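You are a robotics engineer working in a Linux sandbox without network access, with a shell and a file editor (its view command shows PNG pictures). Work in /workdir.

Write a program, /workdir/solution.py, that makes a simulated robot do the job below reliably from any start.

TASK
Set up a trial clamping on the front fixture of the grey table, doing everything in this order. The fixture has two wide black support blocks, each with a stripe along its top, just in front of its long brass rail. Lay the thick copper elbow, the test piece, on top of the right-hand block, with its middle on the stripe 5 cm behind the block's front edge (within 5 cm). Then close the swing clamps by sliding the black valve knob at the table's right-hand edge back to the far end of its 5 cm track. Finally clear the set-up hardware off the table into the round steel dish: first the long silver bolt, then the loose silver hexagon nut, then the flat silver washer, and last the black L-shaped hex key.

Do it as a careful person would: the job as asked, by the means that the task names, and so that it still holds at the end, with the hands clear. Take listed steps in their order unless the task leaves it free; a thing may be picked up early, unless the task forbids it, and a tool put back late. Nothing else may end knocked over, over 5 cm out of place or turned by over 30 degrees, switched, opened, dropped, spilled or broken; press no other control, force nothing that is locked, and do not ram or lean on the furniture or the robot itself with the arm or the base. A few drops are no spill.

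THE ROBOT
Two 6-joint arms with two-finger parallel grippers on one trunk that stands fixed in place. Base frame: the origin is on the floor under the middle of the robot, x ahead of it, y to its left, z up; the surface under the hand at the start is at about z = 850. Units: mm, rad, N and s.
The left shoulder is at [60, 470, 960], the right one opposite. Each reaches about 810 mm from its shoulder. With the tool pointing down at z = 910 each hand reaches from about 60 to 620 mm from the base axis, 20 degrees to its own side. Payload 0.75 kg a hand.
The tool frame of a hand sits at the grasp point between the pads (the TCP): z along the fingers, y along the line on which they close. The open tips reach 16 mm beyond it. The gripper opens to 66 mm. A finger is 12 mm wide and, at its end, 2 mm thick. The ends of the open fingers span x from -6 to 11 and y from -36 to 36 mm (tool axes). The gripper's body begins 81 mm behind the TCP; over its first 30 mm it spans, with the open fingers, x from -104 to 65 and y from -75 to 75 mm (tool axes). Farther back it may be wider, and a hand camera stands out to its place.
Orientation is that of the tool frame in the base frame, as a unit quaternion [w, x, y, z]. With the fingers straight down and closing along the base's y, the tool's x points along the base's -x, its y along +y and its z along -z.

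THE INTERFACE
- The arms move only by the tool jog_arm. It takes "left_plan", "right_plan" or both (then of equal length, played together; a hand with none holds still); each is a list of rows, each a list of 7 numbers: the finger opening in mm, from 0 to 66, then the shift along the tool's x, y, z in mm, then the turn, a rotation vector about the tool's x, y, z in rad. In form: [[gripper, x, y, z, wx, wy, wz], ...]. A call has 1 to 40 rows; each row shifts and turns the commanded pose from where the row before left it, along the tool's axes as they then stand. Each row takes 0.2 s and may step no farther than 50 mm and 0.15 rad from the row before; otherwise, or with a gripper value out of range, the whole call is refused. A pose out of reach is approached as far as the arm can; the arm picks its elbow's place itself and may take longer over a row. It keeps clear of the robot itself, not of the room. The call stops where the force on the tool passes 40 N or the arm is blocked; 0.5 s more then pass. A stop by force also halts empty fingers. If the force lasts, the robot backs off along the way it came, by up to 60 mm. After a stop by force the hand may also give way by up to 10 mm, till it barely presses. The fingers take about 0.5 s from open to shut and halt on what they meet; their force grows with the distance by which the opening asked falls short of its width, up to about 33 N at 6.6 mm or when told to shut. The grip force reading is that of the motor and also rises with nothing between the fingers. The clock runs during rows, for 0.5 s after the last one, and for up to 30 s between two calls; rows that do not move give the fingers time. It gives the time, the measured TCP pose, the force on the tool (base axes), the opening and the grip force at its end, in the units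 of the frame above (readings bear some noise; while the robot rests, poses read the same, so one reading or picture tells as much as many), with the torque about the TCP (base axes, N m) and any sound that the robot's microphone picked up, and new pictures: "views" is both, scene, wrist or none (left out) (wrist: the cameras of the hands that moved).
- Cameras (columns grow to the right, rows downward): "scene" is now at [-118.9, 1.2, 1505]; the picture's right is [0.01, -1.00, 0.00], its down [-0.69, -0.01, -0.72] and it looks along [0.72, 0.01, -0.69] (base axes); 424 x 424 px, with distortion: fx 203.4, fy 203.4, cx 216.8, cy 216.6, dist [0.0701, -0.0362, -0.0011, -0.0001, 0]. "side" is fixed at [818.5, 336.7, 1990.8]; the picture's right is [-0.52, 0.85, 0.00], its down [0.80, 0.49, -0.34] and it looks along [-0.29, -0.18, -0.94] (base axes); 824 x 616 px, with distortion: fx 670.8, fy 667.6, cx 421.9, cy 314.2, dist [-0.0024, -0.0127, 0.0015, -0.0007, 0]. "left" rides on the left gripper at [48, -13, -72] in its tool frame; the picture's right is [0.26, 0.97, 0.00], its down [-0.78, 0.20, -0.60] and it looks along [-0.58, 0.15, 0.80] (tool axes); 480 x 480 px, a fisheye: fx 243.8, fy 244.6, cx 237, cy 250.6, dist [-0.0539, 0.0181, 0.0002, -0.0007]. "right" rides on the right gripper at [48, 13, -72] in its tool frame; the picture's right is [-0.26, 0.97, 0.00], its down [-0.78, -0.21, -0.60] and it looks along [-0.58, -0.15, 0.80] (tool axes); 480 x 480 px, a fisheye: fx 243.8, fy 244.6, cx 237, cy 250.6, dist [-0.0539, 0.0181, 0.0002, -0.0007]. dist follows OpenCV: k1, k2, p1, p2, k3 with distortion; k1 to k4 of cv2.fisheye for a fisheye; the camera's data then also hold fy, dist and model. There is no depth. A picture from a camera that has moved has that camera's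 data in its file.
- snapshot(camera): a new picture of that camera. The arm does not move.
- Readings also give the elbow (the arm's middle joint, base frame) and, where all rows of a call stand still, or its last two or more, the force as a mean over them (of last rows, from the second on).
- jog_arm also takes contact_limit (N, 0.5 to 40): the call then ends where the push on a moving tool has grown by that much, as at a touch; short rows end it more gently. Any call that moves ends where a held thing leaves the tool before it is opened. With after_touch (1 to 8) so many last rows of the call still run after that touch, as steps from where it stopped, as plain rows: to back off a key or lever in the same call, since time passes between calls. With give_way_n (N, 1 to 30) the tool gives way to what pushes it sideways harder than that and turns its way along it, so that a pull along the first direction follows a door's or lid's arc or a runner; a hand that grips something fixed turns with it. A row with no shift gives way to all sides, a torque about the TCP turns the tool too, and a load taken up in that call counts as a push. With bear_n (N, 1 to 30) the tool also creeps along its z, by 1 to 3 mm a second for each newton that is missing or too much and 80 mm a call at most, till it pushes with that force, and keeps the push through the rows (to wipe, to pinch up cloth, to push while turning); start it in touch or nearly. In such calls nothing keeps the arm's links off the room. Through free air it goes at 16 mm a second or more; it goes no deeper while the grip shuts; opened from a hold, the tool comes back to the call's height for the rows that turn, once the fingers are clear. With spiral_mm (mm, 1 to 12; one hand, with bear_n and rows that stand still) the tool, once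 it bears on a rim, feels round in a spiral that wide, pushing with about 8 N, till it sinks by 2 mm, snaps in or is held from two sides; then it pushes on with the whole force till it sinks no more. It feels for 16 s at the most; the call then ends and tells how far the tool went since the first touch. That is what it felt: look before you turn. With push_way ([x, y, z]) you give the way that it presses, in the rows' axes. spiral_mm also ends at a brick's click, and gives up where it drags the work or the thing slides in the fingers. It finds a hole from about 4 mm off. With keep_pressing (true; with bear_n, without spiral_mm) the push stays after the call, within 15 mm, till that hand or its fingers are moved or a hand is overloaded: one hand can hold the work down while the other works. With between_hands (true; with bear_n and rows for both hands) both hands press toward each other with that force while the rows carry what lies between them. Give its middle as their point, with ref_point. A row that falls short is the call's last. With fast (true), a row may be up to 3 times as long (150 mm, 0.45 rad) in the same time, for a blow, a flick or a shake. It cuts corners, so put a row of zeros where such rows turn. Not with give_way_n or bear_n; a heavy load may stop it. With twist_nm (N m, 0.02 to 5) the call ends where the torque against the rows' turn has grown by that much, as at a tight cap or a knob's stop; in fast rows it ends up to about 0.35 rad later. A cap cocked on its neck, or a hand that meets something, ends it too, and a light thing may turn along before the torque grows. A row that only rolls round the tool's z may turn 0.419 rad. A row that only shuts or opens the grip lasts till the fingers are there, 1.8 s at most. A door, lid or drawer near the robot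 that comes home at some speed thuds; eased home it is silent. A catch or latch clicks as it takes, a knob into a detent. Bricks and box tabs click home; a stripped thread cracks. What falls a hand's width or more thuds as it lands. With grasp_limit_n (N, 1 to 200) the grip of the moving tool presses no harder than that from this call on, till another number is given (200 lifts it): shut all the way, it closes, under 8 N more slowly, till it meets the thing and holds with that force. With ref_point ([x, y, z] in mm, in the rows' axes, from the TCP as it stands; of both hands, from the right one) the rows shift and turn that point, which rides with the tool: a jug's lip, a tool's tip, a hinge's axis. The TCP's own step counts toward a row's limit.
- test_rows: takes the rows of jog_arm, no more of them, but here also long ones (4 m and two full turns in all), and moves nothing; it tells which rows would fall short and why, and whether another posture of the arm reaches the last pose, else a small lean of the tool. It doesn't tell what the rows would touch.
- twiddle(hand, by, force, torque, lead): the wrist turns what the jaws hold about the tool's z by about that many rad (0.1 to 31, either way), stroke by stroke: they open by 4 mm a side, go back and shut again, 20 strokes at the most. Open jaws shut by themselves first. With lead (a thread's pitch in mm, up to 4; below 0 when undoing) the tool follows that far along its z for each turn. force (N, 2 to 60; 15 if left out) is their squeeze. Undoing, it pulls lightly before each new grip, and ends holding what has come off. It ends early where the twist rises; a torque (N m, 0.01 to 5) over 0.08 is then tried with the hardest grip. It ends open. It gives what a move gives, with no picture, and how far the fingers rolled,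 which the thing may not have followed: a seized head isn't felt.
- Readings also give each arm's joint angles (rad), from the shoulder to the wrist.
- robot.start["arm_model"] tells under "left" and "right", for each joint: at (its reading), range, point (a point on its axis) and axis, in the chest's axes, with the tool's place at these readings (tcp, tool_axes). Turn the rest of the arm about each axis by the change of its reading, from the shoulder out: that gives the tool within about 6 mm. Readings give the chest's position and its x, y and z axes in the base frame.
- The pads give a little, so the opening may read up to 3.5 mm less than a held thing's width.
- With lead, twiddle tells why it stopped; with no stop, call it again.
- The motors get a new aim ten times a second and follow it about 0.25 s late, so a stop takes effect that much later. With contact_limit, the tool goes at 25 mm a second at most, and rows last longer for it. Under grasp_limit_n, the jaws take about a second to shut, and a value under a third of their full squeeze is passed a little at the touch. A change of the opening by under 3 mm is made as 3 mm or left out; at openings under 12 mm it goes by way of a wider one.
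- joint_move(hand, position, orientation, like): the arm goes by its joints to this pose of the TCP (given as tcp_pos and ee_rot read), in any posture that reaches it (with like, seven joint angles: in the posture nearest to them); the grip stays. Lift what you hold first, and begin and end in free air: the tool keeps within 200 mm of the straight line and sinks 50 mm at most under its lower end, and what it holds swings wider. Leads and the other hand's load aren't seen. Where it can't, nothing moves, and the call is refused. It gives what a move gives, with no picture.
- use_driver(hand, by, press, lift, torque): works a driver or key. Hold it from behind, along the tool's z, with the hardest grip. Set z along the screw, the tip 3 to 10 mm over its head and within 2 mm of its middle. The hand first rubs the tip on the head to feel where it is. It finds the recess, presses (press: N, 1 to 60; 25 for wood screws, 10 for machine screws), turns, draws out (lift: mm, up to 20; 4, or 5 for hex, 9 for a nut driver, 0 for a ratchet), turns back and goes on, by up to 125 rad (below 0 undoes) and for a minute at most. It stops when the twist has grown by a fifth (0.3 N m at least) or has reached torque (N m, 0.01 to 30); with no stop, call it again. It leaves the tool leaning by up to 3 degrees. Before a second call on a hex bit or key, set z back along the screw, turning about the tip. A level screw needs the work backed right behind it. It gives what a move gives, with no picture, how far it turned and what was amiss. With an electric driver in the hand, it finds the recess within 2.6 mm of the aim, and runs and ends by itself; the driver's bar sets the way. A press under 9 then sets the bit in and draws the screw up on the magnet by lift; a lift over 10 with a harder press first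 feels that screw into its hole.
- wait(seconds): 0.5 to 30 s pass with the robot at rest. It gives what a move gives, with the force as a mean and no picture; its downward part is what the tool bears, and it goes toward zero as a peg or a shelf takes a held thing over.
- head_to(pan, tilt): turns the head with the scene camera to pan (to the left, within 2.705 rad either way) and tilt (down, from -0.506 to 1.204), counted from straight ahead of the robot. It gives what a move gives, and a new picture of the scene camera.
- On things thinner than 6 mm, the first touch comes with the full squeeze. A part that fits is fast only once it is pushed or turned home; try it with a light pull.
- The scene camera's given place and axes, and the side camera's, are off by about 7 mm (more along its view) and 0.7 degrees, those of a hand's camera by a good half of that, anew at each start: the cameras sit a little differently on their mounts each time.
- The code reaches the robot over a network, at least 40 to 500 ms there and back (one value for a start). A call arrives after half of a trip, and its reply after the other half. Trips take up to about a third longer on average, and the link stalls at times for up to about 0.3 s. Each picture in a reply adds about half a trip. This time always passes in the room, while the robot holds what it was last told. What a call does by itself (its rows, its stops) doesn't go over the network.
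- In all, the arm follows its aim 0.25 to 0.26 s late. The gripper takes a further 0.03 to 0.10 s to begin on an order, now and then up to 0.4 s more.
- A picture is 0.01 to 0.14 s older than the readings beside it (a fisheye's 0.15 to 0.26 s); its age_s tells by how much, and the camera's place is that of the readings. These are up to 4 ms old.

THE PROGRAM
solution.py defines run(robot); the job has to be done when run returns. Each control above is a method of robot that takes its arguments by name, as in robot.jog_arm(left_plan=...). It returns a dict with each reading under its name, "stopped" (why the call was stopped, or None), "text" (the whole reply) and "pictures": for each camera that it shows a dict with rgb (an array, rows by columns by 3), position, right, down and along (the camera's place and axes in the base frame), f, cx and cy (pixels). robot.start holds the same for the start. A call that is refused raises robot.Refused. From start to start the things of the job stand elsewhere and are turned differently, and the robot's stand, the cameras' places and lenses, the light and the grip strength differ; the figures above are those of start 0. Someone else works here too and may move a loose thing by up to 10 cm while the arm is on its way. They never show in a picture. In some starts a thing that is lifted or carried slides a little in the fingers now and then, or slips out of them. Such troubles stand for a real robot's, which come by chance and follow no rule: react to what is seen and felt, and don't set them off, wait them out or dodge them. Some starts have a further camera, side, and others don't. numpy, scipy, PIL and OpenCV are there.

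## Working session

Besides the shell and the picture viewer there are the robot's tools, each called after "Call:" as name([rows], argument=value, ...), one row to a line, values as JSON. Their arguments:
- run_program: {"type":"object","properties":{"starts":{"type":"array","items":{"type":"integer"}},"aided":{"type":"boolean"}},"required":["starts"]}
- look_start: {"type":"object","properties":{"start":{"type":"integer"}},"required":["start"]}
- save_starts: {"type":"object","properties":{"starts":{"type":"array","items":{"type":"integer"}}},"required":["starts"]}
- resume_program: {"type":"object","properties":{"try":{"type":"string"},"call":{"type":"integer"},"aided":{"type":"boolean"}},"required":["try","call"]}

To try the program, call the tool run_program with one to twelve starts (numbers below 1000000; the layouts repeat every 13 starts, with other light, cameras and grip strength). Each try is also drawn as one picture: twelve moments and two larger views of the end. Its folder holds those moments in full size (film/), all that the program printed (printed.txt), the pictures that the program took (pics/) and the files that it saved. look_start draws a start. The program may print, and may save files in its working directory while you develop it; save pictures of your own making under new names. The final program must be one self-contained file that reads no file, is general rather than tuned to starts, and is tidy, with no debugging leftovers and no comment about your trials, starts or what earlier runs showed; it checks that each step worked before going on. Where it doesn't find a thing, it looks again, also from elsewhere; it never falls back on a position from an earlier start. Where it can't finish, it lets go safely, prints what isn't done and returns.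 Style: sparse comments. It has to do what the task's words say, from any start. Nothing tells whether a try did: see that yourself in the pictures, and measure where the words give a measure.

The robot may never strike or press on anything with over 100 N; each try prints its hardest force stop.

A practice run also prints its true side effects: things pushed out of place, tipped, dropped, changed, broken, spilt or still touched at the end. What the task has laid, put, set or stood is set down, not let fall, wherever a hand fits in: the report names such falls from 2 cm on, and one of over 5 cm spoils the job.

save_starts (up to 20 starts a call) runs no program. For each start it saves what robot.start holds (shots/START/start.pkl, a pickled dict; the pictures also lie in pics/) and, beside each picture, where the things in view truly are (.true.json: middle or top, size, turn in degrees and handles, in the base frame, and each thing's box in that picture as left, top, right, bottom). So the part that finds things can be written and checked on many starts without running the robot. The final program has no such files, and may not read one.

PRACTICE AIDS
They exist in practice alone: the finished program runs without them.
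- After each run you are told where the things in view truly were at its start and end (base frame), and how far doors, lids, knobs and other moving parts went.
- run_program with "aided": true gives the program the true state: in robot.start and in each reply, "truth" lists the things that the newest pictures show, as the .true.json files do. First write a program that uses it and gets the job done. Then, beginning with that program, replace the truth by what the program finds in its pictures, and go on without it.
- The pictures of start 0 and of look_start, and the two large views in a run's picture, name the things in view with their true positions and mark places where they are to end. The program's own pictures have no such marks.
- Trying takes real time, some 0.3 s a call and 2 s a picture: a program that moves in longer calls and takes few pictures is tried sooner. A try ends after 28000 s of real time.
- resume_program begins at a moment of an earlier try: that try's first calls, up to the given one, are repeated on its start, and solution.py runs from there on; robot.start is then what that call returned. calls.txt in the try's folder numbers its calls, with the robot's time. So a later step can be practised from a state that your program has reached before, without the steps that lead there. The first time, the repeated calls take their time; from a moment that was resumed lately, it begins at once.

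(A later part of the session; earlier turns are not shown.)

```bash
cd /workdir && cat src/p1_geom.py src/p2_view.py src/p3_map.py src/p4_table.py
```

```text
"""Trial clamping: lay the elbow on the block, close the clamps, clear the hardware into the dish.

All planning is done in the table's frame (mm): origin at the front right corner of its top,
x to the back, y to the left, z up. Hand pictures are aligned with a map of the table top that
is built during the run, which tells where the soft arms truly are.
"""
import itertools

import cv2
import numpy as np
from scipy.optimize import least_squares
from scipy.spatial.transform import Rotation

X, Y, Z = np.eye(3)
DOWN = np.diag([-1.0, 1.0, -1.0])


class Trouble(Exception):
    """A step that cannot be carried out as planned."""


# ---------------------------------------------------------------- geometry

def rot(v):
    return Rotation.from_rotvec(v).as_matrix()


def rotvec(R):
    return Rotation.from_matrix(R).as_rotvec()


def about(axis, angle):
    K, a = np.cross(np.eye(3), axis), np.asarray(angle, float)[..., None, None]
    return np.eye(3) + np.sin(a) * K + (1 - np.cos(a)) * (K @ K)


def rz(a):
    return about(Z, a)


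def ry(a):
    return about(Y, a)


def frame(p=(0, 0, 0), R=np.eye(3)):
    T = np.zeros(np.broadcast_shapes(np.shape(p)[:-1], np.shape(R)[:-2]) + (4, 4))
    T[..., :3, :3], T[..., :3, 3], T[..., 3, 3] = R, p, 1
    return T


def apply(T, pts):
    return np.asarray(pts, float) @ np.swapaxes(T[..., :3, :3], -1, -2) + T[..., None, :3, 3]


def shifted(T, d):
    T = T.copy()
    T[..., :3, 3] += d
    return T


def blend(A, B, s):
    """Poses at the fractions s of the straight way from A to B."""
    s = np.asarray(s, float)[..., None]
    return frame(A[:3, 3] + s * (B[:3, 3] - A[:3, 3]), A[:3, :3] @ rot(s * rotvec(A[:3, :3].T @ B[:3, :3])))


def gap(A, B):
    return np.linalg.norm(A[:3, 3] - B[:3, 3]), np.linalg.norm(rotvec(A[:3, :3].T @ B[:3, :3]))


def line(A, B, step):
    """Poses on the straight way from A to B, without A."""
    far, turn = gap(A, B)
    n = int(max(far / step, turn / 0.1)) + 1
    return blend(A, B, np.arange(1, n + 1) / n)


def twist(A, B):
    """Shift and turn that lead from A to B."""
    return np.concatenate([B[..., :3, 3] - A[:3, 3], rotvec(B[..., :3, :3] @ A[:3, :3].T)], -1)


def pointing(heading, lean):
    """Tool orientation with the fingers down, swung by lean towards the heading."""
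    return rz(heading) @ ry(-np.asarray(lean)) @ DOWN


def corners(*spans):
    return np.array(list(itertools.product(*spans)), float)


def circle(r, z=0.0, n=24):
    a = np.arange(n) * 2 * np.pi / n
    return np.c_[r * np.cos(a), r * np.sin(a), np.full(n, z)]


# ---------------------------------------------------------------- pictures

# One finger in the tool frame, y counted outwards from its gripping face.
FINGER = np.array([[7.6, 0, 16], [-2.5, 0, 16], [7.6, 1.5, 16], [-2.5, 1.5, 16], [18, 6, -38], [19, 22, -38],
                   [-29, 8, -54], [-29, 28, -54], [27, 6, -50], [27, 26, -50], [27, 7, -58], [27, 27, -58],
                   [20, 9, -70], [20, 32, -70], [-29, 9, -70], [-29, 32, -70]], float)


def on_finger(pts, side, opening):
    return np.asarray(pts, float) * [1, side, 1] + [0, side * opening / 2, 0]


def blur(img, sigma):
    return cv2.GaussianBlur(img, (0, 0), sigma)


class Grid:
    """A level raster; rows run along x and columns along y."""

    def __init__(self, x0, x1, y0, y1, res, z=0.0):
        self.origin, self.res, self.z = np.array([x0, y0], float), res, z
        x, y = np.meshgrid(np.arange(x0, x1, res), np.arange(y0, y1, res), indexing="ij")
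        self.pts = np.dstack([x, y, np.full(x.shape, z)]).astype(np.float32)

    @classmethod
    def around(cls, xy, reach, res, z=0.0):
        return cls(xy[0] - reach, xy[0] + reach, xy[1] - reach, xy[1] + reach, res, z)


class View:
    """A picture together with the pose of its camera."""

    def __init__(self, pic, base):
        self.pic = pic
        u, _, v = np.linalg.svd(np.array([pic["right"], pic["down"], pic["along"]], float).T)
        self.pose = base @ frame(pic["position"], u @ v)
        self.rgb = np.asarray(pic["rgb"], np.float32)
        self.grey = np.log(self.rgb.mean(2) + 12)
        self.free = np.ones(self.grey.shape, np.uint8)
        self.sure = self.shows_dish = False

    @property
    def eye(self):
        return self.pose[:3, 3]

    def pixels(self, pts, pose=None):
        pose = self.pose if pose is None else pose
        x, y, z = np.moveaxis((pts - pose[:3, 3]) @ pose[:3, :3], -1, 0)
        pic, k = self.pic, self.pic["dist"]
        if pic["model"] == "fisheye":
            r = np.hypot(x, y) + 1e-6
            a = np.arctan2(r, z)
            s = a * a
            scale = a * (1 + s * (k[0] + s * (k[1] + s * (k[2] + s * k[3])))) / r
            x, y, seen = x * scale, y * scale, a < 1.08
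        else:
            z = np.maximum(z, np.hypot(x, y) / 1.6)
            x, y = x / z, y / z
            s = x * x + y * y
            scale, seen = 1 + s * (k[0] + s * (k[1] + s * k[4])), s < 2.0
            x, y = (x * scale + 2 * k[2] * x * y + k[3] * (s + 2 * x * x),
                    y * scale + 2 * k[3] * x * y + k[2] * (s + 2 * y * y))
        return np.stack([pic["f"] * x + pic["cx"], pic["fy"] * y + pic["cy"]], -1), seen

    def sample(self, img, pts, pose=None):
        uv = self.pixels(pts, pose)[0].astype(np.float32)
        return cv2.remap(img, uv[..., 0], uv[..., 1], cv2.INTER_LINEAR, borderMode=cv2.BORDER_REPLICATE)

    def flat(self, pts, img=None, free=None):
        """The picture at a raster of points, and which of them it shows."""
        uv, seen = self.pixels(pts)
        u, v = uv[..., 0].astype(np.float32), uv[..., 1].astype(np.float32)
        seen = seen & (cv2.remap(self.free if free is None else free, u, v, cv2.INTER_NEAREST) > 0)
        return cv2.remap(self.grey if img is None else img, u, v, cv2.INTER_LINEAR), seen

    def cover(self, mask, pts, margin=3):
        """Blanks the outline of a convex body in mask."""
        s = np.linspace(0, 1, 7)[:, None, None, None]
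        uv, seen = self.pixels((s * pts + (1 - s) * pts[:, None]).reshape(-1, 3))
        if seen.any():
            hull = cv2.convexHull(np.clip(uv, -500, 1500).astype(np.int32))
            cv2.fillConvexPoly(mask, hull, 0)
            cv2.polylines(mask, [hull], True, 0, 2 * margin)

    def hide_hand(self, tool, opening):
        for side in (-1, 1):
            for part in (FINGER[:8], FINGER[4:]):
                self.cover(self.free, apply(tool, on_finger(part, side, opening)), 4)
        self.free[int(0.88 * len(self.free)):] = 0

    def footprint(self, pts):
        """How many mm of a level surface one pixel covers at these points."""
        d = np.linalg.norm(pts - self.eye, axis=-1)
        return d / self.pic["f"] * np.sqrt(d / np.maximum(self.eye[2] - pts[..., 2], 1))


# ---------------------------------------------------------------- map of the table top

class TableMap:
    """The stains of the table top at three scales, merged from the views so far."""

    SCALES = (6.0, 3.0, 1.5)
    AREA = (0, 312, 0, 1215)

    def __init__(self):
        self.grids = [Grid(*self.AREA, res) for res in self.SCALES]
        self.total = [np.zeros(g.pts.shape[:2], np.float32) for g in self.grids]
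        self.weight = [np.zeros(g.pts.shape[:2], np.float32) for g in self.grids]

    @staticmethod
    def pattern(view, pts, res, free):
        """Band-passed top view with even contrast, and how far each cell can be trusted."""
        size = view.footprint(pts)
        img, seen = view.flat(pts, blur(view.grey, float(np.clip(0.4 * res / size.min(), 0.4, 6))), free)
        steep = view.eye[2] / np.linalg.norm(pts - view.eye, axis=-1)
        on_top = (pts[..., 0] > 8) & (pts[..., 1] > 8) & (pts[..., 0] < 303) & (pts[..., 1] < 1205)
        mask = (seen & on_top & (steep > 0.35)).astype(np.float32)

        def mean(a, sigma):
            return blur(a * mask, sigma) / (blur(mask, sigma) + 1e-4)

        band = mean(img, 0.9) - mean(img, 3.5)
        band /= np.sqrt(mean(band * band, 4) + 0.012 ** 2)
        inner = np.clip(2.5 * blur(mask, 2) - 1.5, 0, 1) * mask
        return band * mask, (inner / (1 + (size / res) ** 2)).astype(np.float32)

    def add(self, view, free):
        for g, total, weight in zip(self.grids, self.total, self.weight):
            band, trust = self.pattern(view, g.pts, g.res, free)
            total += band * trust ** 2
            weight += trust ** 2

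    def reference(self, level, view):
        g = self.grids[level]
        middle = view.eye[1] + view.eye[2] * view.pose[1, 2]
        reach = 1.9 * view.eye[2] + 40
        cols = slice(*np.clip((np.array([middle - reach, middle + reach]) / g.res).astype(int), 0, None))
        weight = self.weight[level][:, cols]
        return g.pts[:, cols], self.total[level][:, cols] / (weight + 1e-6), np.sqrt(np.minimum(weight, 1))

    def slide(self, view, free, reach):
        """Moves the camera level with the table to where its picture fits best."""
        res = self.SCALES[0]
        pts, ref, known = self.reference(0, view)
        n = int(reach / res) + 1
        x0, y0 = pts[0, 0, :2] - n * res
        wide = Grid(x0, x0 + (len(pts) + 2 * n - 0.5) * res, y0, y0 + (pts.shape[1] + 2 * n - 0.5) * res, res)
        band, trust = self.pattern(view, wide.pts, res, free)
        fit = cv2.matchTemplate(band * trust, ref * known, cv2.TM_CCORR)
        view.pose[:2, 3] -= (np.array(np.unravel_index(fit.argmax(), fit.shape)) - n) * res

    def align(self, view, mask_for, spread):
        """Corrects the view's pose, whose covariance is spread; returns the fit and its information."""
        start, prior = view.pose.copy(), np.linalg.inv(spread)
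        self.slide(view, mask_for(view), 10 + 3 * np.sqrt(np.trace(spread[:2, :2]) + 4e4 * np.trace(spread[3:, 3:])))
        match, info = 0.0, None
        for level, res in enumerate(self.SCALES):
            pts, ref, known = self.reference(level, view)
            free = mask_for(view)
            for _ in range(12):
                band, trust = self.pattern(view, pts, res, free)
                w = trust * known
                use = w > 0.01
                if use.sum() < 60:
                    return 0.0, None
                slope = np.dstack(np.gradient(band, res))[use]
                ref_slope = np.dstack(np.gradient(ref, res))[use]
                w, a, b, ray = w[use], band[use], ref[use], pts[use] - view.eye

                def motion(g):
                    g = np.c_[g, -np.sum(g * ray[:, :2], 1) / ray[:, 2]]
                    return np.c_[g, np.cross(ray, g)]

                if level < 2:
                    match = np.sum(w * a * b) / np.sqrt(np.sum(w * a * a) * np.sum(w * b * b))
                w = w / (1 + (a - b) ** 2) / 12
                J, K = motion((slope + ref_slope) / 2), motion(ref_slope)
                info = J.T @ (J * w[:, None])
                step = np.linalg.solve(info + prior, K.T @ (w * (a - b)) - prior @ twist(start, view.pose))
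                view.pose = frame(view.eye + step[:3], rot(step[3:]) @ view.pose[:3, :3])
                if np.linalg.norm(step * [1, 1, 1, 200, 200, 200]) < 0.06 * res or view.eye[2] < 30:
                    break
        return match, info


# ---------------------------------------------------------------- the table and its fixture

TABLE_HEIGHT = 850.0
SCREW_HEADS = corners((55, 205), 85 + 210 * np.arange(6), (-2.5,))  # where their glints seem to lie
BLOCK = np.array([[406, 577], [503, 628], [0, 90]], float)
KNOB = np.array([[290, 318], [32, 81], [14, 54]], float)
KNOB_TRAVEL = 50.0

VALVE_BASE = corners((254, 400), (12, 100), (0, 21))
FIXED = [corners(*box) for box in (
    ((278, 355), (100, 160), (0, 15)), ((258, 355), (160, 232), (0, 15)), ((285, 355), (232, 262), (0, 24)),  # hoses
    ((311, 340), (255, 985), (0, 24)),  # guide rail
    ((355, 625), (235, 1000), (0, 12)),  # base plate
    ((385, 577), (300, 420), (0, 90)), ((400, 577), (420, 503), (0, 72)),  # manifold and its hose
    BLOCK, ((400, 485), (628, 735), (0, 90)), ((393, 577), (812, 920), (0, 90)),
    ((582, 700), (235, 1215), (0, 150)),  # brass rail and clamps
    ((254, 312), (885, 1020), (0, 108)),  # warning sign
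    ((280, 700), (1000, 1215), (0, 108)), ((420, 700), (-200, 235), (0, 150)))] + [VALVE_BASE]


def edge(a, b, light, dark, n):
    """Points along an edge, each with the ways to its light and to its dark side."""
    return np.stack(np.broadcast_arrays(np.linspace(a, b, n), light, dark), 1)


def contrast(view, img, edges, poses, width):
    """For each pose of a body, how clearly the picture shows its edges (-1 to 1)."""
    light, dark = (view.flat(apply(poses, edges[:, 0] + width * edges[:, k]), img) for k in (1, 2))
    return (np.tanh((light[0] - dark[0]) / 0.25) * (light[1] & dark[1])).mean(-1)


def level_poses(xs, ys, yaws):
    c = corners(xs, ys, yaws)
    return frame(c * [1, 1, 0], rz(c[:, 2]))


TABLE_EDGES = np.concatenate([
    edge((0, 30, 0), (0, 1150, 0), X, -Z, 14),
    edge((312, 270, 0), (312, 860, 0), -X, Z, 10),
    edge((380, 235, 0), (600, 235, 0), -Y, Y, 8),
    edge((257, 25, 0), (257, 90, 0), -X, X, 4),
    edge((265, 99, 10), (390, 99, 10), Y, -Y, 4),
    edge((406, 515, 90), (406, 615, 90), X, -Z, 6),
    edge((403, 629, 30), (403, 629, 80), Y, -Y, 4),
    edge((393, 822, 90), (393, 910, 90), X, -Z, 4),
    edge((256, 895, 0), (256, 1010, 0), -X, X, 4)])


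BLOCK_EDGES = np.concatenate([
    edge((406, 510, 90), (406, 620, 90), X, -Z, 16),
    edge((412, 503, 90), (540, 503, 90), Y, -Y, 10),
    edge((410, 552.5, 90), (520, 552.5, 90), Y, -Y, 10),
    edge((410, 577.5, 90), (520, 577.5, 90), -Y, Y, 10)])
KNOB_EDGES = np.concatenate([edge((290, 36, 54), (290, 77, 54), X, -Z, 10),
                             edge((290, 36, 14), (290, 77, 14), -X, Z, 10)])


def find_block(view):
    """How far the block seems shifted from where the view expects it, and the fit."""
    best = np.zeros(3)
    for step, n, width in ((2.0, 10, 3.0), (0.5, 6, 1.0)):
        shifts = best + step * corners(*[np.arange(-n, n + 1)] * 3)
        fit = contrast(view, blur(view.grey, 0.8), BLOCK_EDGES, frame(shifts), width)
        i = np.argmax(fit - np.sum(shifts ** 2, 1) / 8000)
        best = shifts[i]
    return best, fit[i]


def find_knob(view):
    """How far the knob stands from the near end of its track, and the fit."""
    travel = np.arange(-8, KNOB_TRAVEL + 8, 0.5)
    fit = contrast(view, view.grey, KNOB_EDGES, frame(travel[:, None] * X), 2.0)
    return travel[fit > 0.95 * fit.max() - 0.01].mean(), fit.max()


def find_table(view):
    """The table's pose in the frame of the view (origin at the height of its top), and the fit."""
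    img, middle = blur(view.grey, 1.0), frame((-300, -500, 0))
    poses = level_poses(np.arange(420, 800, 12), np.arange(-500, 950, 12), (0,))
    found = []
    for yaw in np.arange(-0.4, 0.41, 0.04):
        turned = poses @ frame(R=rz(yaw)) @ middle
        fit = contrast(view, img, TABLE_EDGES, turned, 11)
        found.append((fit.max(), turned[fit.argmax()]))
    pose = max(found, key=lambda f: f[0])[1]
    steps = np.arange(-14, 15, 2)
    near = pose @ np.linalg.inv(middle) @ level_poses(steps, steps, np.arange(-0.04, 0.041, 0.005)) @ middle
    fit = contrast(view, view.grey, TABLE_EDGES, near, 5)
    return near[fit.argmax()], fit.max()


def settle_on_screws(view):
    """Corrects a far view's pose with the bright screw heads of the top; returns how many fit."""
    spots = blur(view.grey, 0.6) - blur(view.grey, 2.0)
    middle, steps = np.array([130, 500, 0]), np.arange(-24, 25, 2.5)
    poses = level_poses(steps, steps, np.arange(-0.028, 0.03, 0.008))
    trials = np.concatenate([apply(poses, (SCREW_HEADS - middle) * scale) + middle
                             for scale in np.arange(0.96, 1.041, 0.01)])
    glint, seen = view.flat(trials, spots)
    guesses = trials[(np.clip(glint, -0.03, 0.08) * seen).sum(1).argmax()]
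    patch = Grid.around((0, 0), 7, 0.5).pts
    heads, seen_at = [], []
    for head, guess in zip(SCREW_HEADS, guesses):
        img, seen = view.flat(patch + guess, spots)
        if seen.all() and img.max() > 0.025:
            w = np.maximum(img - img.max() / 2, 0)
            heads.append(head)
            seen_at.append(view.pixels(guess + np.tensordot(w, patch, 2) / w.sum())[0])
    if len(heads) < 4:
        return 0
    start, heads = view.pose, np.array(heads)
    spread = np.array([7, 7, 7, 0.012, 0.012, 0.012, 20, 20, 0.02])

    def moved(p):
        p = p * spread
        return frame((p[6], p[7], 0), rz(p[8])) @ start @ frame(p[:3], rot(p[3:6]))

    def misfit(p, tolerance):
        off = (view.pixels(heads, moved(p))[0] - seen_at).ravel() / 0.25
        return np.r_[off / np.sqrt(1 + (off / tolerance) ** 2), p]

    best = np.zeros(9)
    for tolerance in (30, 6, 2.5):
        best = least_squares(misfit, best, args=(tolerance,)).x
    view.pose = moved(best)
    return int((np.linalg.norm(view.pixels(heads)[0] - seen_at, axis=1) < 0.8).sum())
```

```bash
cd /workdir && cat src/p5_things.py src/p6_arm.py
```

```text
# ---------------------------------------------------------------- the loose things

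def rod(a, b, r):
    """Hull points of a level cylinder."""
    a, b = np.array(a, float), np.array(b, float)
    ring = circle(r, n=12)[:, :2] @ [np.cross(Z, b - a) / np.linalg.norm(b - a), Z]
    return np.r_[a + ring, b + ring]


def sprinkle(pts):
    """Points some 8 mm apart around the foot of a convex part."""
    hull = cv2.convexHull(pts[:, :2].astype(np.float32))[:, 0]
    ring = np.r_[hull, hull[:1]]
    run = np.r_[0, np.cumsum(np.linalg.norm(np.diff(ring, axis=0), axis=1))]
    s = np.linspace(0, run[-1], int(run[-1] / 8) + 1, endpoint=False)
    return np.c_[np.interp(s, run, ring[:, 0]), np.interp(s, run, ring[:, 1]), np.zeros(len(s))]


def coppery(view):
    """How much each pixel leans to copper, compared with the picture's cast."""
    r, g, b = np.moveaxis(np.log(blur(view.rgb, 0.7) + 12), -1, 0)
    warm, red = r - b - np.median(r - b), r - g - np.median(r - g)
    return np.clip(np.minimum(np.minimum(warm, 2.6 * red), 5 * (warm - red) + 0.1), 0, 0.35) * 2


class Kind:
    """How a thing looks (convex parts with their shade, painted in order) and how it is gripped.

    A grip is x, y, heading of the hand and its greatest lean, in the thing's own frame. The first
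    one is nearest to its centre of mass.
    """

    def __init__(self, name, parts, level, period, res, enough, grips, width, coloured=False, flips=(1,),
                 solid=None):
        self.name, self.parts, self.level, self.period = name, parts, level, period
        self.res, self.enough, self.coloured, self.flips = res, enough, coloured, flips
        self.grips, self.width = np.array(grips, float), width
        self.solid = solid or [p for p, shade in parts if shade]
        body = np.concatenate(self.solid)
        self.radius, self.height = np.hypot(*body.T[:2]).max(), body[:, 2].max()
        self.sprinkle = np.concatenate([sprinkle(p) for p in self.solid])


BEND = rod((7, -7, 12.5), (7.5, -6.5, 12.5), 11)
ELBOW = Kind("copper elbow",
             [(rod((11.5, 8, 12.5), (11.5, 24, 12.5), 12.5), 1), (rod((-8, -11.5, 12.5), (-24, -11.5, 12.5), 12.5), 1),
              (np.r_[rod((11.5, 8, 12.5), (11.5, 2, 12.5), 11), BEND], 1),
              (np.r_[rod((-8, -11.5, 12.5), (-2, -11.5, 12.5), 11), BEND], 1)],
             level=12.5, period=2 * np.pi, res=2.0, enough=0.5, width=25, coloured=True,
             grips=[(11.5, 17, -np.pi / 2, 0.8), (-17, -11.5, 0, 0.8),
                    (11.5, 17, np.pi / 2, 0.5), (-17, -11.5, np.pi, 0.5)])
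BOLT = Kind("bolt", [(rod((-22, 0, 8.5), (29, 0, 8.5), 3.7), 1), (corners((-29, -22), (-5.5, 5.5), (16.5,)), 1)],
            level=8.5, period=2 * np.pi, res=1.5, enough=0.6, width=10,
            grips=[(x, 0, a, lean) for x in (-3, 6, 15) for a, lean in ((0, 0.4), (np.pi, 0.6))],
            solid=[rod((-22, 0, 8.5), (29, 0, 8.5), 5), corners((-29, -22), (-10, 10), (17,))])
NUT = Kind("nut", [(circle(9.3, 8, 6), 1), (circle(4.2, 8), 0)],
           level=8, period=np.pi / 3, res=1.0, enough=0.7, width=17,
           grips=[(0, 0, a, 0.5) for a in np.arange(6) * np.pi / 3])
WASHER = Kind("washer", [(circle(12, 2.5), 1), (circle(6.3, 2.5), 0)],
              level=2.5, period=0, res=1.0, enough=0.6, width=24,
              grips=[(0, 0, a, 0.3) for a in np.arange(16) * np.pi / 8])
KEY = Kind("hex key", [(rod((-48, -15, 2.7), (40, -15, 2.7), 2.9), -1), (rod((39, -15, 2.7), (45, -9, 2.7), 2.9), -1),
                       (rod((45, -10, 2.7), (45, 18, 2.7), 2.9), -1)],
           level=2.7, period=2 * np.pi, res=1.75, enough=0.6, width=6, flips=(1, -1),
           grips=[(x, -15, a, 0.5) for x in (10, -4, 24, -18) for a in (0, np.pi)])
KINDS = (ELBOW, WASHER, NUT, BOLT, KEY)


class Sighting:
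    def __init__(self, kind, xy, yaw, flip, score=0.0, blur_mm=9.0, floor=0.0):
        self.kind, self.xy, self.yaw, self.flip = kind, np.array(xy, float), yaw, flip
        self.score, self.blur_mm, self.floor = score, blur_mm, floor

    @property
    def pose(self):
        return frame(np.r_[self.xy, self.floor], rz(self.yaw))

    def near(self, other):
        far, turn = gap(self.pose, other.pose)
        return far < 8 and turn < 0.35 and self.flip == other.flip

    def moved(self, pose):
        return Sighting(self.kind, pose[:2, 3], np.arctan2(pose[1, 0], pose[0, 0]), self.flip, floor=pose[2, 3])

    @property
    def parts(self):
        """Its convex parts, filled down to where it lies."""
        parts = [p * [1, self.flip, 1] for p in self.kind.solid]
        return [apply(self.pose, np.r_[p, p * [1, 1, 0]]) for p in parts]


def slopes(view, kind, grid, free):
    """Top view's gradient with its length levelled off, so that faint edges count too."""
    img = coppery(view) if kind.coloured else view.grey
    size = view.footprint(grid.pts).min()
    img, seen = view.flat(grid.pts, blur(img, max(0.4 * grid.res / size, 0.3)), free)
    g = np.dstack(np.gradient(blur(img, 0.6 * kind.res / grid.res), grid.res))
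    seen = cv2.erode(seen.astype(np.uint8), np.ones((3, 3))) * (grid.pts[..., :2].min(-1) > -kind.level)
    return (g * (seen / np.sqrt((g * g).sum(-1) + 0.05 ** 2))[..., None]).astype(np.float32)


def outline(kind, yaw, flip, res, slant):
    """Gradient of the thing's painted top view, as seen from a direction with this slant."""
    n = int((kind.radius + 0.6 * kind.height * np.linalg.norm(slant)) / res) + 3
    img = np.zeros((4 * (2 * n + 1),) * 2, np.float32)
    for pts, shade in kind.parts:
        pts = (pts * [1, flip, 1]) @ rz(yaw).T
        xy = ((pts[:, :2] + (pts[:, 2:] - kind.level) * slant) / res + n) * 4 + 1.5
        cv2.fillConvexPoly(img, cv2.convexHull(np.round(xy[:, ::-1] * 8).astype(np.int32)), shade, shift=3)
    g = np.dstack(np.gradient(cv2.resize(img, (2 * n + 1,) * 2, interpolation=cv2.INTER_AREA)))
    return (g / np.linalg.norm(g, axis=-1).sum()).astype(np.float32)


def match(view, kind, grid, free, turns, slant):
    """Best score at each cell of the grid, and the turn (yaw, flip) that gives it."""
    field = slopes(view, kind, grid, free)
    best, which = np.full(field.shape[:2], -1, np.float32), np.zeros(field.shape[:2], int)
    for i, (yaw, flip) in enumerate(turns):
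        kernel = outline(kind, yaw, flip, grid.res, slant)
        score = sum(cv2.filter2D(field[..., k], -1, kernel[..., k], borderType=cv2.BORDER_CONSTANT) for k in (0, 1))
        which[score > best] = i
        best = np.maximum(best, score)
    return best, which


def refine(view, seen, free):
    """The best fit close to an earlier sighting."""
    kind, level = seen.kind, seen.kind.level + seen.floor
    grid = Grid.around(seen.xy, kind.radius + kind.height + 12, min(kind.res / 2, 0.8), level)
    slant = (seen.xy - view.eye[:2]) / (view.eye[2] - level)
    n = 12 if kind is ELBOW else 6 if kind.period else 0
    yaws = seen.yaw + np.arange(-n, n + 1) / kind.radius * (1.5 if kind is ELBOW else 0.8)
    turns = [(yaw, seen.flip) for yaw in (np.r_[yaws, yaws + np.pi] if kind is BOLT else yaws)]
    score, which = match(view, kind, grid, free, turns, slant)
    score[np.linalg.norm(grid.pts[..., :2] - seen.xy, axis=-1) > 10] = -1
    at = np.unravel_index(score.argmax(), score.shape)
    return Sighting(kind, grid.pts[at][:2], *turns[which[at]], float(score[at]),
                    float(view.footprint(grid.pts[at])), seen.floor)


def spot(view, kind, area, free, floor=0.0):
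    """The likeliest place of a thing within an area (x0, x1, y0, y1), if there is any."""
    grid = Grid(*area, kind.res, kind.level + floor)
    n = max(int(kind.period * kind.radius / 4), 1)
    turns = [(kind.period * i / n, flip) for i in range(n) for flip in kind.flips]
    score, which = match(view, kind, grid, free, turns, np.zeros(2))
    found = []
    while len(found) < 3 and score.max() > 0.6 * kind.enough:
        at = np.unravel_index(score.argmax(), score.shape)
        xy = grid.pts[at][:2]
        found.append(refine(view, Sighting(kind, xy, *turns[which[at]], floor=floor), free))
        score[np.linalg.norm(grid.pts[..., :2] - xy, axis=-1) < 0.6 * kind.radius + 6] = -1
    return max(found, key=lambda s: s.score, default=None)


DISH_RIM, DISH_HEIGHT, DISH_FLOOR, FLOOR_HEIGHT = 74.5, 42.0, 63.0, 12.0


def find_dish(view, area):
    """Middle of the dish by the circles of its rim and its floor, and the fit."""
    rings = np.r_[circle(DISH_RIM, DISH_HEIGHT, 36), circle(DISH_FLOOR, FLOOR_HEIGHT, 36)]
    out = np.r_[circle(1, 0, 36), circle(1, 0, 36)]
    along = np.cross(Z, out)
    for res in (4.0, 1.0):
        places = Grid(*area, res).pts.reshape(-1, 1, 3)
        width = max(0.7 * res, 1.5, 0.6 * view.footprint(places[len(places) // 2, 0]))
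        img = blur(view.grey, float(np.clip(0.4 * width / view.footprint(places).min(), 0.4, 3)))

        def step(way):
            (a, seen_a), (b, seen_b) = (view.flat(places + rings + s * width * way, img) for s in (-1, 1))
            return np.tanh(abs(a - b) / 0.15) * (seen_a & seen_b)

        fit = (step(out) - step(along)).mean(1)
        x, y = places[fit.argmax(), 0, :2]
        area = (x - 6, x + 6, y - 6, y + 6)
    return np.array([x, y], float), float(fit.max())


def brass_on_floor(view, dish, grid):
    """Which cells of a grid on the dish's floor show brass, and which the view shows at all."""
    pts = grid.pts + np.r_[dish, 0].astype(np.float32)
    r, g, b = np.moveaxis(np.log(view.rgb + 12), -1, 0)
    yellow, seen = view.flat(pts, blur((r + g) / 2 - b, 0.6))
    at_rim = pts + (view.eye - pts) * (DISH_HEIGHT - grid.z) / (view.eye[2] - grid.z)
    seen &= np.linalg.norm(at_rim[..., :2] - dish, axis=-1) < DISH_RIM - 2
    seen &= np.linalg.norm(grid.pts[..., :2], axis=-1) < DISH_FLOOR - 3
    if not seen.any():
        return seen, seen
    yellow = yellow - cv2.medianBlur(np.clip(100 + 200 * yellow, 0, 255).astype(np.uint8), 21) / 200 + 0.5
    return yellow > max(0.07, 0.3 * yellow[seen].max()), seen


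# ---------------------------------------------------------------- the arms

UPPER_ARM, FOREARM, HAND = np.array([60.0, 0, 300]), 300.0, 200.0
EASY = np.array([[-2.0, -1.3, 0.85, -1.5, 0.55, -2.2], [2.0, 1.0, 2.6, 1.5, 1.85, 2.2]])
LIMIT = np.array([[-2.6, -1.7, 0.42, -2.7, 0.25, -2.95], [2.6, 1.19, 2.95, 2.7, 2.12, 2.95]])
FINGER_EDGES = np.concatenate([edge((7.6, 1.7, 16), (14.2, 13.8, -14), Y, -Y, 10)[1:],
                               edge((-2.2, 0, 16), (-12.5, 2.8, -14), -X, X, 10)[1:],
                               edge((6, 0.3, 16), (-1, 0.3, 16), Z, -Z, 5)])


class Mishap(Trouble):
    """A slip, a miss or a bump, after which the step can be tried again."""


def forward(q):
    """Tool pose in the shoulder's frame for six joint angles."""
    q = np.moveaxis(q, -1, 0)
    upper = rz(q[0]) @ ry(q[1])
    fore = upper @ ry(q[2])
    tool = fore @ rz(q[3]) @ ry(q[4]) @ rz(q[5])
    return frame(upper @ UPPER_ARM + FOREARM * fore[..., 2] + HAND * tool[..., 2], tool)


def inverse(T):
    x, y, z = np.moveaxis(T[..., :3, 3] - HAND * T[..., :3, 2], -1, 0)
    upper, crank = np.linalg.norm(UPPER_ARM), np.arctan2(UPPER_ARM[0], UPPER_ARM[2])
    bend = np.arccos(np.clip((x * x + y * y + z * z - upper ** 2 - FOREARM ** 2) / (2 * upper * FOREARM), -1, 1))
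    waist = np.arctan2(y, x)
    rise = np.arctan2(np.hypot(x, y), z) - np.arctan2(FOREARM * np.sin(bend), upper + FOREARM * np.cos(bend))
    M = np.swapaxes(rz(waist) @ ry(rise + bend), -1, -2) @ T[..., :3, :3]
    return np.stack([waist, rise - crank, bend + crank, np.arctan2(M[..., 1, 2], M[..., 0, 2]),
                     np.arccos(np.clip(M[..., 2, 2], -1, 1)), np.arctan2(M[..., 2, 1], -M[..., 2, 0])], -1)


def play(q):
    """How far the joints rest from their aim after turning up, and after turning down."""
    T = forward(q)
    out = np.linalg.norm((T[:3, 3] - HAND * T[:3, 2])[:2]) / 400 - 1
    return np.array([[-3, 3.4 + 8.8 * out, -3.7, -3.5, -6.6, -4], [2.6, 38 + 34 * out, 16.8, 3.5, 6.6, 4]]) / 1000


class Arm:
    """One arm. A Kalman filter tracks the errors of its six joint readings and of its stand."""

    def __init__(self, robot, name):
        self.robot, self.name, self.side = robot, name, 1 if name == "left" else -1
        self.shoulder = np.array([60.0, 470 * self.side, 960])
        self.rest = frame((135, 650 * self.side, 1130), pointing(1.2 * self.side, 0))
        self.base = np.eye(4)
        self.error = np.zeros(10)
        self.spread = np.diag([0.03] * 6 + [18, 18, 4, 0.015]) ** 2
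        self.grip, self.load, self.parked = 66.0, None, False
        self.take(robot.start)
        self.aim, self.q_seen = self.q - play(self.q).mean(0), self.q
        self.mount = np.linalg.inv(self.reading) @ View(robot.start["pictures"][name], np.eye(4)).pose
        self.mount_shift, self.finger_views = np.zeros(3), []

    def take(self, reply):
        w, x, y, z = reply[self.name + "_ee_rot"]
        self.reading = frame(reply[self.name + "_tcp_pos"], Rotation.from_quat([x, y, z, w]).as_matrix())
        self.q = inverse(shifted(self.reading, -self.shoulder))
        self.opening, self.reply = reply[self.name + "_opening"], reply

    def stand(self, error):
        return self.base @ frame(self.shoulder + error[..., 6:9], rz(error[..., 9]))

    def pose_at(self, q, error=None):
        error = self.error if error is None else error
        return self.stand(error) @ forward(q + error[..., :6])

    @property
    def pose(self):
        return self.pose_at(self.q)

    @property
    def place(self):
        return self.stand(self.error)[:3, 3]

    def joints(self, poses):
        return inverse(np.linalg.inv(self.stand(self.error)) @ poses) - self.error[:6]

    def strain(self, poses):
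        """Zero for easy poses, about one near a limit and infinite beyond."""
        over = np.maximum((self.joints(poses)[..., None, :] - EASY) / (LIMIT - EASY), 0).max(-2)
        return np.where(over.max(-1) > 1, np.inf, (over ** 2).sum(-1))

    def camera(self, error=None):
        return self.pose_at(self.q, error) @ shifted(self.mount, self.mount_shift)

    def sensitivity(self):
        return twist(self.camera(), self.camera(self.error + 1e-4 * np.eye(10))).T / 1e-4

    def camera_spread(self):
        """Covariance of the camera's pose, grown with the way since the last picture."""
        way = np.abs(self.q - self.q_seen)
        drift = 0.008 ** 2 * (way + 0.3 * way[:3].sum() + 0.03)
        self.spread, self.q_seen = self.spread + np.diag(np.r_[drift, 0.2, 0.2, 0.2, 0]), self.q
        H = self.sensitivity()
        return H @ self.spread @ H.T

    def correct(self, camera, info):
        noise = np.linalg.inv(info + 1e-6 * np.eye(6)) + np.diag([0.3] * 3 + [0.001] * 3) ** 2
        before = self.error
        for _ in range(3):
            H = self.sensitivity()
            gain = self.spread @ H.T @ np.linalg.inv(H @ self.spread @ H.T + noise)
            self.error = before + gain @ (twist(self.camera(), camera) + H @ (self.error - before))
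        self.spread = self.spread - gain @ H @ self.spread

    def view(self):
        """The hand camera's latest picture; the first ones also show where it sits to the fingers."""
        view = View(self.reply["pictures"][self.name], np.eye(4))
        if len(self.finger_views) < 5 and self.load is None and self.opening > 20:
            self.finger_views.append((View(view.pic, np.linalg.inv(self.reading)), self.opening))
            self.find_fingers()
        view.pose = self.camera()
        view.hide_hand(self.pose, self.opening)
        if self.load is not None:
            view.cover(view.free, apply(self.pose, self.load), 8)
        return view

    def find_fingers(self):
        best = np.zeros(3)
        for step, n, width in ((1.3, 11, 1.2), (0.3, 6, 0.6)):
            shifts = best + step * corners(*[np.arange(-n, n + 1)] * 3)
            fit = -np.sum(shifts ** 2, 1) / 1500
            for (view, opening), side in itertools.product(self.finger_views, (-1, 1)):
                edges = FINGER_EDGES * [1, side, 1]
                edges[:, 0, 1] += side * opening / 2
                fit = fit + contrast(view, view.grey, edges, frame(-shifts), width)
            best = shifts[fit.argmax()]
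        self.mount_shift = best

    def jog(self, rows, picture=False):
        for i in range(0, len(rows), 40):
            views = "wrist" if picture and i + 40 >= len(rows) else "none"
            self.take(self.robot.jog_arm(**{self.name + "_plan": rows[i:i + 40]}, views=views))
            if self.reply["stopped"]:
                self.aim = self.q - np.clip(0, *play(self.q))
                break
        if self.load is not None and self.opening < 1.0:
            self.load = None
            raise Mishap("it slipped out of the fingers")
        return not self.reply["stopped"]

    def still(self, n):
        return [[float(self.grip)] + [0.0] * 6] * n

    def follow(self, path, picture=False, pressing=False):
        """Runs through true poses, aiming past the joints' play; tells whether it ran to the end."""
        lag, last, aimed, rows = self.q - self.aim, self.q, forward(self.aim), []
        for q in self.joints(np.array(path)):
            up, down = play(q)
            lag = np.where(q - last > 3e-4, up, np.where(q - last < -3e-4, down, np.clip(lag, up, down)))
            for pose in line(aimed, forward(q - lag), 45):
                step = np.linalg.inv(aimed) @ pose
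                rows.append([float(v) for v in (self.grip, *step[:3, 3], *rotvec(step[:3, :3]))])
                aimed = pose
            last = q
        self.aim, self.parked = last - lag, False
        done = self.jog(rows + self.still(2 if picture else 1), picture)
        if done and not pressing:
            self.aim = self.q - lag
        return done

    def move(self, goal, step=15, **how):
        if not self.follow(line(self.pose, goal, step), **how):
            raise Mishap("the %s arm was stopped" % self.name)

    def steer(self, goal):
        """Moves to the goal and corrects by the readings."""
        for _ in range(3):
            self.move(goal, 12)
            if np.linalg.norm((self.pose - goal)[:2, 3]) < 1.3 and gap(self.pose, goal)[1] < 0.02:
                break

    def feel(self, pose, way, stages):
        """Goes along the way in stages (mm from the pose); tells where the hand was held up, if it was."""
        for stage in stages:
            free = self.follow(line(self.pose, shifted(pose, stage * way), 4), pressing=True)
            reached = (self.pose - pose)[:3, 3] @ way
            if not free or stage - reached > 2.3:
                return reached
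        return None

    def set_fingers(self, opening):
        self.grip = opening
        self.jog(self.still(3))

    def park(self):
        """Goes by the joints to the arm's own side, clear of the table and of the head's view."""
        x, y, z, w = Rotation.from_matrix(self.rest[:3, :3]).as_quat()
        self.take(self.robot.joint_move(hand=self.name, position=self.rest[:3, 3].tolist(),
                                        orientation=[float(v) for v in (w, x, y, z)]))
        self.aim, self.parked = inverse(shifted(self.rest, -self.shoulder)), True

    def links(self):
        """Rough hulls of the arm."""
        q, stand = self.q + self.error[:6], self.stand(self.error)
        tool = self.pose
        knots = [stand[:3, 3] - 100 * Z, stand[:3, 3], apply(stand, [rz(q[0]) @ ry(q[1]) @ UPPER_ARM])[0],
                 tool[:3, 3] - HAND * tool[:3, 2]]
        cube = corners(*[(-50, 50)] * 3)
        return [np.r_[a + cube, b + cube] for a, b in zip(knots, knots[1:])] + [
            apply(tool, np.r_[corners((-104, 70), (-75, 75), (-200, -70)), corners((-10, 10), (-40, 40), (20,))])]
```

```bash
cd /workdir && cat src/p7_plan.py
```

```text
# ---------------------------------------------------------------- planning

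def finger_points():
    sections = [(16, -2.5, 7.6, 1.6), (10, -4.5, 9, 4), (3, -7, 10.5, 7), (-5, -9.5, 12.2, 10.2),
                (-14, -12.5, 14.2, 13.8), (-26, -17.5, 16.5, 18), (-38, -22.5, 19, 22), (-52, -29, 27, 27)]
    return np.concatenate([corners(np.linspace(a, b, 3), (0, thick), (z,)) for z, a, b, thick in sections])


PICK_LIFT, PICK_SPARE, RELEASE_SPARE = 58.0, 16.0, 7.0
FINGER_POINTS = finger_points()
HAND_POINTS = np.r_[corners(np.linspace(-104, 65, 8), np.linspace(-75, 75, 7), (-81,)),
                    corners((-104, -20, 65), (-75, 0, 75), (-111,)), corners((30, 70), (-35, 0, 35), (-64,)),
                    corners((-60, 0, 75), (-50, 0, 50), (-150, -220))]
DISH_STEPS = [circle(DISH_RIM + 2, DISH_HEIGHT), circle(69, 26), circle(DISH_FLOOR, FLOOR_HEIGHT)]


def fingers(opening):
    return np.concatenate([on_finger(FINGER_POINTS, side, opening) for side in (-1, 1)])


class Room:
    """Heights around the table, and at each height the level distance to whatever is higher."""

    RES, CORNER, SHAPE = 1.5, np.array([-330.0, -300.0]), (690, 1100)

    def __init__(self, bodies):
        self.heights = np.zeros(self.SHAPE, np.float32)
        for pts in bodies:
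            cells = np.round((pts[:, :2] - self.CORNER)[:, ::-1] / self.RES * 4).astype(np.int32)
            cv2.fillConvexPoly(self.heights, cv2.convexHull(cells), float(np.round(pts[:, 2].max())), shift=2)
        self.levels = np.unique(self.heights)
        self.space = np.stack([np.zeros(self.SHAPE, np.float16)] + [
            (self.RES * np.minimum(cv2.distanceTransform((self.heights <= z).astype(np.uint8), cv2.DIST_L2, 3), 60))
            .astype(np.float16) for z in self.levels])

    @classmethod
    def cells(cls, pts):
        ij = np.clip(np.round((pts[..., :2] - cls.CORNER) / cls.RES).astype(int), 0, np.array(cls.SHAPE) - 1)
        return ij[..., 0], ij[..., 1]

    def gap(self, pts, below, floor=-np.inf):
        """Least level distance of each set of points, taken that much lower, to anything above the floor."""
        z = np.maximum(pts[..., 2] - below, floor + 0.6)
        return self.space[(np.searchsorted(self.levels, z, "right"), *self.cells(pts))].min(-1).astype(float)

    def crowding(self, poses, near, floor):
        """Cost of a hand pose whose near points (fingers and load) work on the floor."""
        close, hand = self.gap(apply(poses, near), 2, floor), apply(poses, HAND_POINTS)
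        blocked = (self.gap(hand, 5) < 5) | (self.gap(apply(poses, near), 0, floor + 21) < 1)
        return (np.interp(close, (0, 1, 3, 6, 12), (15, 5, 2, 0.5, 0)) + np.where(blocked, np.inf, 0)
                + np.interp(self.gap(hand, 14), (0, 10, 25), (2, 0.6, 0)))


def grasps(arm, thing, room):
    """Ways to take a thing as (cost, tool pose), the best first."""
    kind = thing.kind
    grips = np.repeat(kind.grips, 11, 0)
    lean = np.tile(np.arange(-2, 9) * 0.1, len(kind.grips))
    grips, lean = grips[lean <= grips[:, 3] + 1e-6], lean[lean <= grips[:, 3] + 1e-6]
    R = rz(thing.yaw) @ pointing(grips[:, 2] * thing.flip, lean)
    middle, spare = (kind.level, 2.5) if kind is ELBOW else (kind.height / 2, 0.0)
    depth = (middle - spare - 5 * np.abs(np.sin(lean))) / np.cos(lean)
    at = apply(thing.pose, np.c_[grips[:, 0], grips[:, 1] * thing.flip, np.full(len(grips), middle)])
    poses = frame(at - 2.5 * R[..., 0] - (16 - depth)[:, None] * R[..., 2], R)
    cost = (np.maximum(arm.strain(poses), arm.strain(shifted(poses, PICK_LIFT * Z)))
            + room.crowding(poses, fingers(kind.width + PICK_SPARE), thing.floor)
            + (lean / grips[:, 3]) ** 2 * (0.1 if kind is ELBOW else 1.5))
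    if kind is not ELBOW:
        cost += ((grips[:, 0] - grips[0, 0]) / 14) ** 2
    return [(cost[i], poses[i]) for i in np.argsort(cost) if cost[i] < np.inf]


def lies(thing, room, places, floor, extra=0.0):
    """The roomiest poses for a thing at these places, with their costs."""
    n = {ELBOW: 24, KEY: 48, BOLT: 24}.get(thing.kind, 12)
    yaws = np.tile(np.arange(n) * 2 * np.pi / n, len(places))
    poses = frame(np.c_[np.repeat(places, n, 0), np.full(len(yaws), floor)], rz(yaws))
    foot = apply(poses, thing.kind.sprinkle * [1, thing.flip, 1])
    cost = (np.interp(room.gap(foot, 2, floor), (0, 1, 3, 6, 12), (10, 3, 1.2, 0.3, 0))
            + np.where(room.gap(foot, 0, floor + 10) < 1, 30, 0) + np.repeat(np.broadcast_to(extra, len(places)), n))
    best = np.argsort(cost + 1e-3 * np.sin(np.arange(len(cost))))[:500]
    return poses[best], cost[best]


def put_down(arm, thing, held, room, goal):
    """Best (cost, tool pose, pose of the thing) to set down a thing that is held at this pose in the tool."""
    poses, cost = goal.lies
    load = apply(held, thing.kind.sprinkle * [1, thing.flip, 1])
    near = np.r_[fingers(thing.kind.width + RELEASE_SPARE), load]
    out = poses[0, :3, 3] - arm.place
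    best = (np.inf, None, None)
    for tilt in np.arange(0, 0.71, 0.1):
        if (tilt / 0.35) ** 2 > best[0]:
            break
        tipped = frame(poses[:, :3, 3], about(np.cross(out, Z) / np.linalg.norm(out[:2]), tilt) @ poses[:, :3, :3])
        tools = tipped @ np.linalg.inv(held)
        tools[:, 2, 3] += goal.floor - apply(tools, near)[..., 2].min(-1)
        fall = (tools @ held)[:, 2, 3] - goal.floor
        total = (cost + (tilt / 0.35) ** 2 + np.where(fall > 13, np.inf, (fall / 7) ** 2)
                 + np.maximum(arm.strain(tools), arm.strain(shifted(tools, goal.lift * Z))))
        if arm.load is not None:
            total += 0.4 * np.abs(arm.joints(tools) - arm.q)[:, 5]
        ok = np.flatnonzero(total < best[0])
        if len(ok):
            total = total[ok] + room.crowding(tools[ok], near, goal.floor)
            i = total.argmin()
            if total[i] < best[0]:
                best = (total[i], tools[ok[i]], poses[ok[i]])
    return best


def route(arm, goal, room):
    """A way to the goal that stays within the joints' range and well above all loose things."""
    start = arm.pose
    near = fingers(arm.opening) if arm.load is None else np.r_[fingers(arm.opening), arm.load]
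    body = np.r_[near, HAND_POINTS]
    lowest = min(apply(np.array([start, goal]), near)[..., 2].min(), DISH_HEIGHT + 14) - 2
    wanted = min(room.gap(apply(np.array([start, goal]), body), 8).min(), 12)
    a, b = arm.joints(np.array([start, goal]))
    n = int(max(gap(start, goal)[0] / (30 if arm.load is None else 22), np.abs(b - a).max() / 0.11)) + 1
    s = np.arange(1, n + 1)[:, None] / n
    by_joints = arm.pose_at(a + s * (b - a))
    straight = start[:3, 3] + s * (goal[:3, 3] - start[:3, 3])
    hump = np.sqrt(np.sin(np.pi * s) + 1e-12) * Z
    for lift, curve in itertools.product((0, 20, 45, 80, 130), (0, 0.5, 1)):
        middle = straight + curve * (by_joints[:, :3, 3] - straight)
        path = frame(middle + lift * hump, by_joints[:, :3, :3])
        q = arm.joints(path)
        within = (q > np.minimum(LIMIT[0] - 0.05, a)).all() and (q < np.maximum(LIMIT[1] + 0.03, a)).all()
        if (within and np.abs(np.diff(np.r_[[a], q], axis=0)).max() < 0.45
                and apply(path, body)[..., 2].min() > lowest and room.gap(apply(path, body), 8).min() >= wanted):
            return path
    return None


def viewpoints(arm, target, distance, heading, room):
    """Hand poses (cost, pose) from which the camera sees the target between the open fingers."""
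    c = corners(np.arange(24) * np.pi / 12, np.arange(-1, 8) * 0.1, (0.3, 0.5))
    R = pointing(c[:, 0], c[:, 1])
    sight = np.c_[-np.sin(c[:, 2]), np.zeros(len(c)), np.cos(c[:, 2])] * distance + [48, 0, -72]
    poses = frame(target - np.einsum("nij,nj->ni", R, sight), R)
    body = apply(poses, np.r_[fingers(66), HAND_POINTS])
    cost = (2 * arm.strain(poses) + 4 * (c[:, 1] + c[:, 2] - 0.4) ** 2 + 1.5 * (1 - np.cos(c[:, 0] - heading))
            + np.where((room.gap(body, 25) < 25) | (body[..., 2].min(-1) < DISH_HEIGHT + 20), np.inf, 0))
    return [(cost[i], poses[i]) for i in np.argsort(cost)[:8] if cost[i] < np.inf]
```

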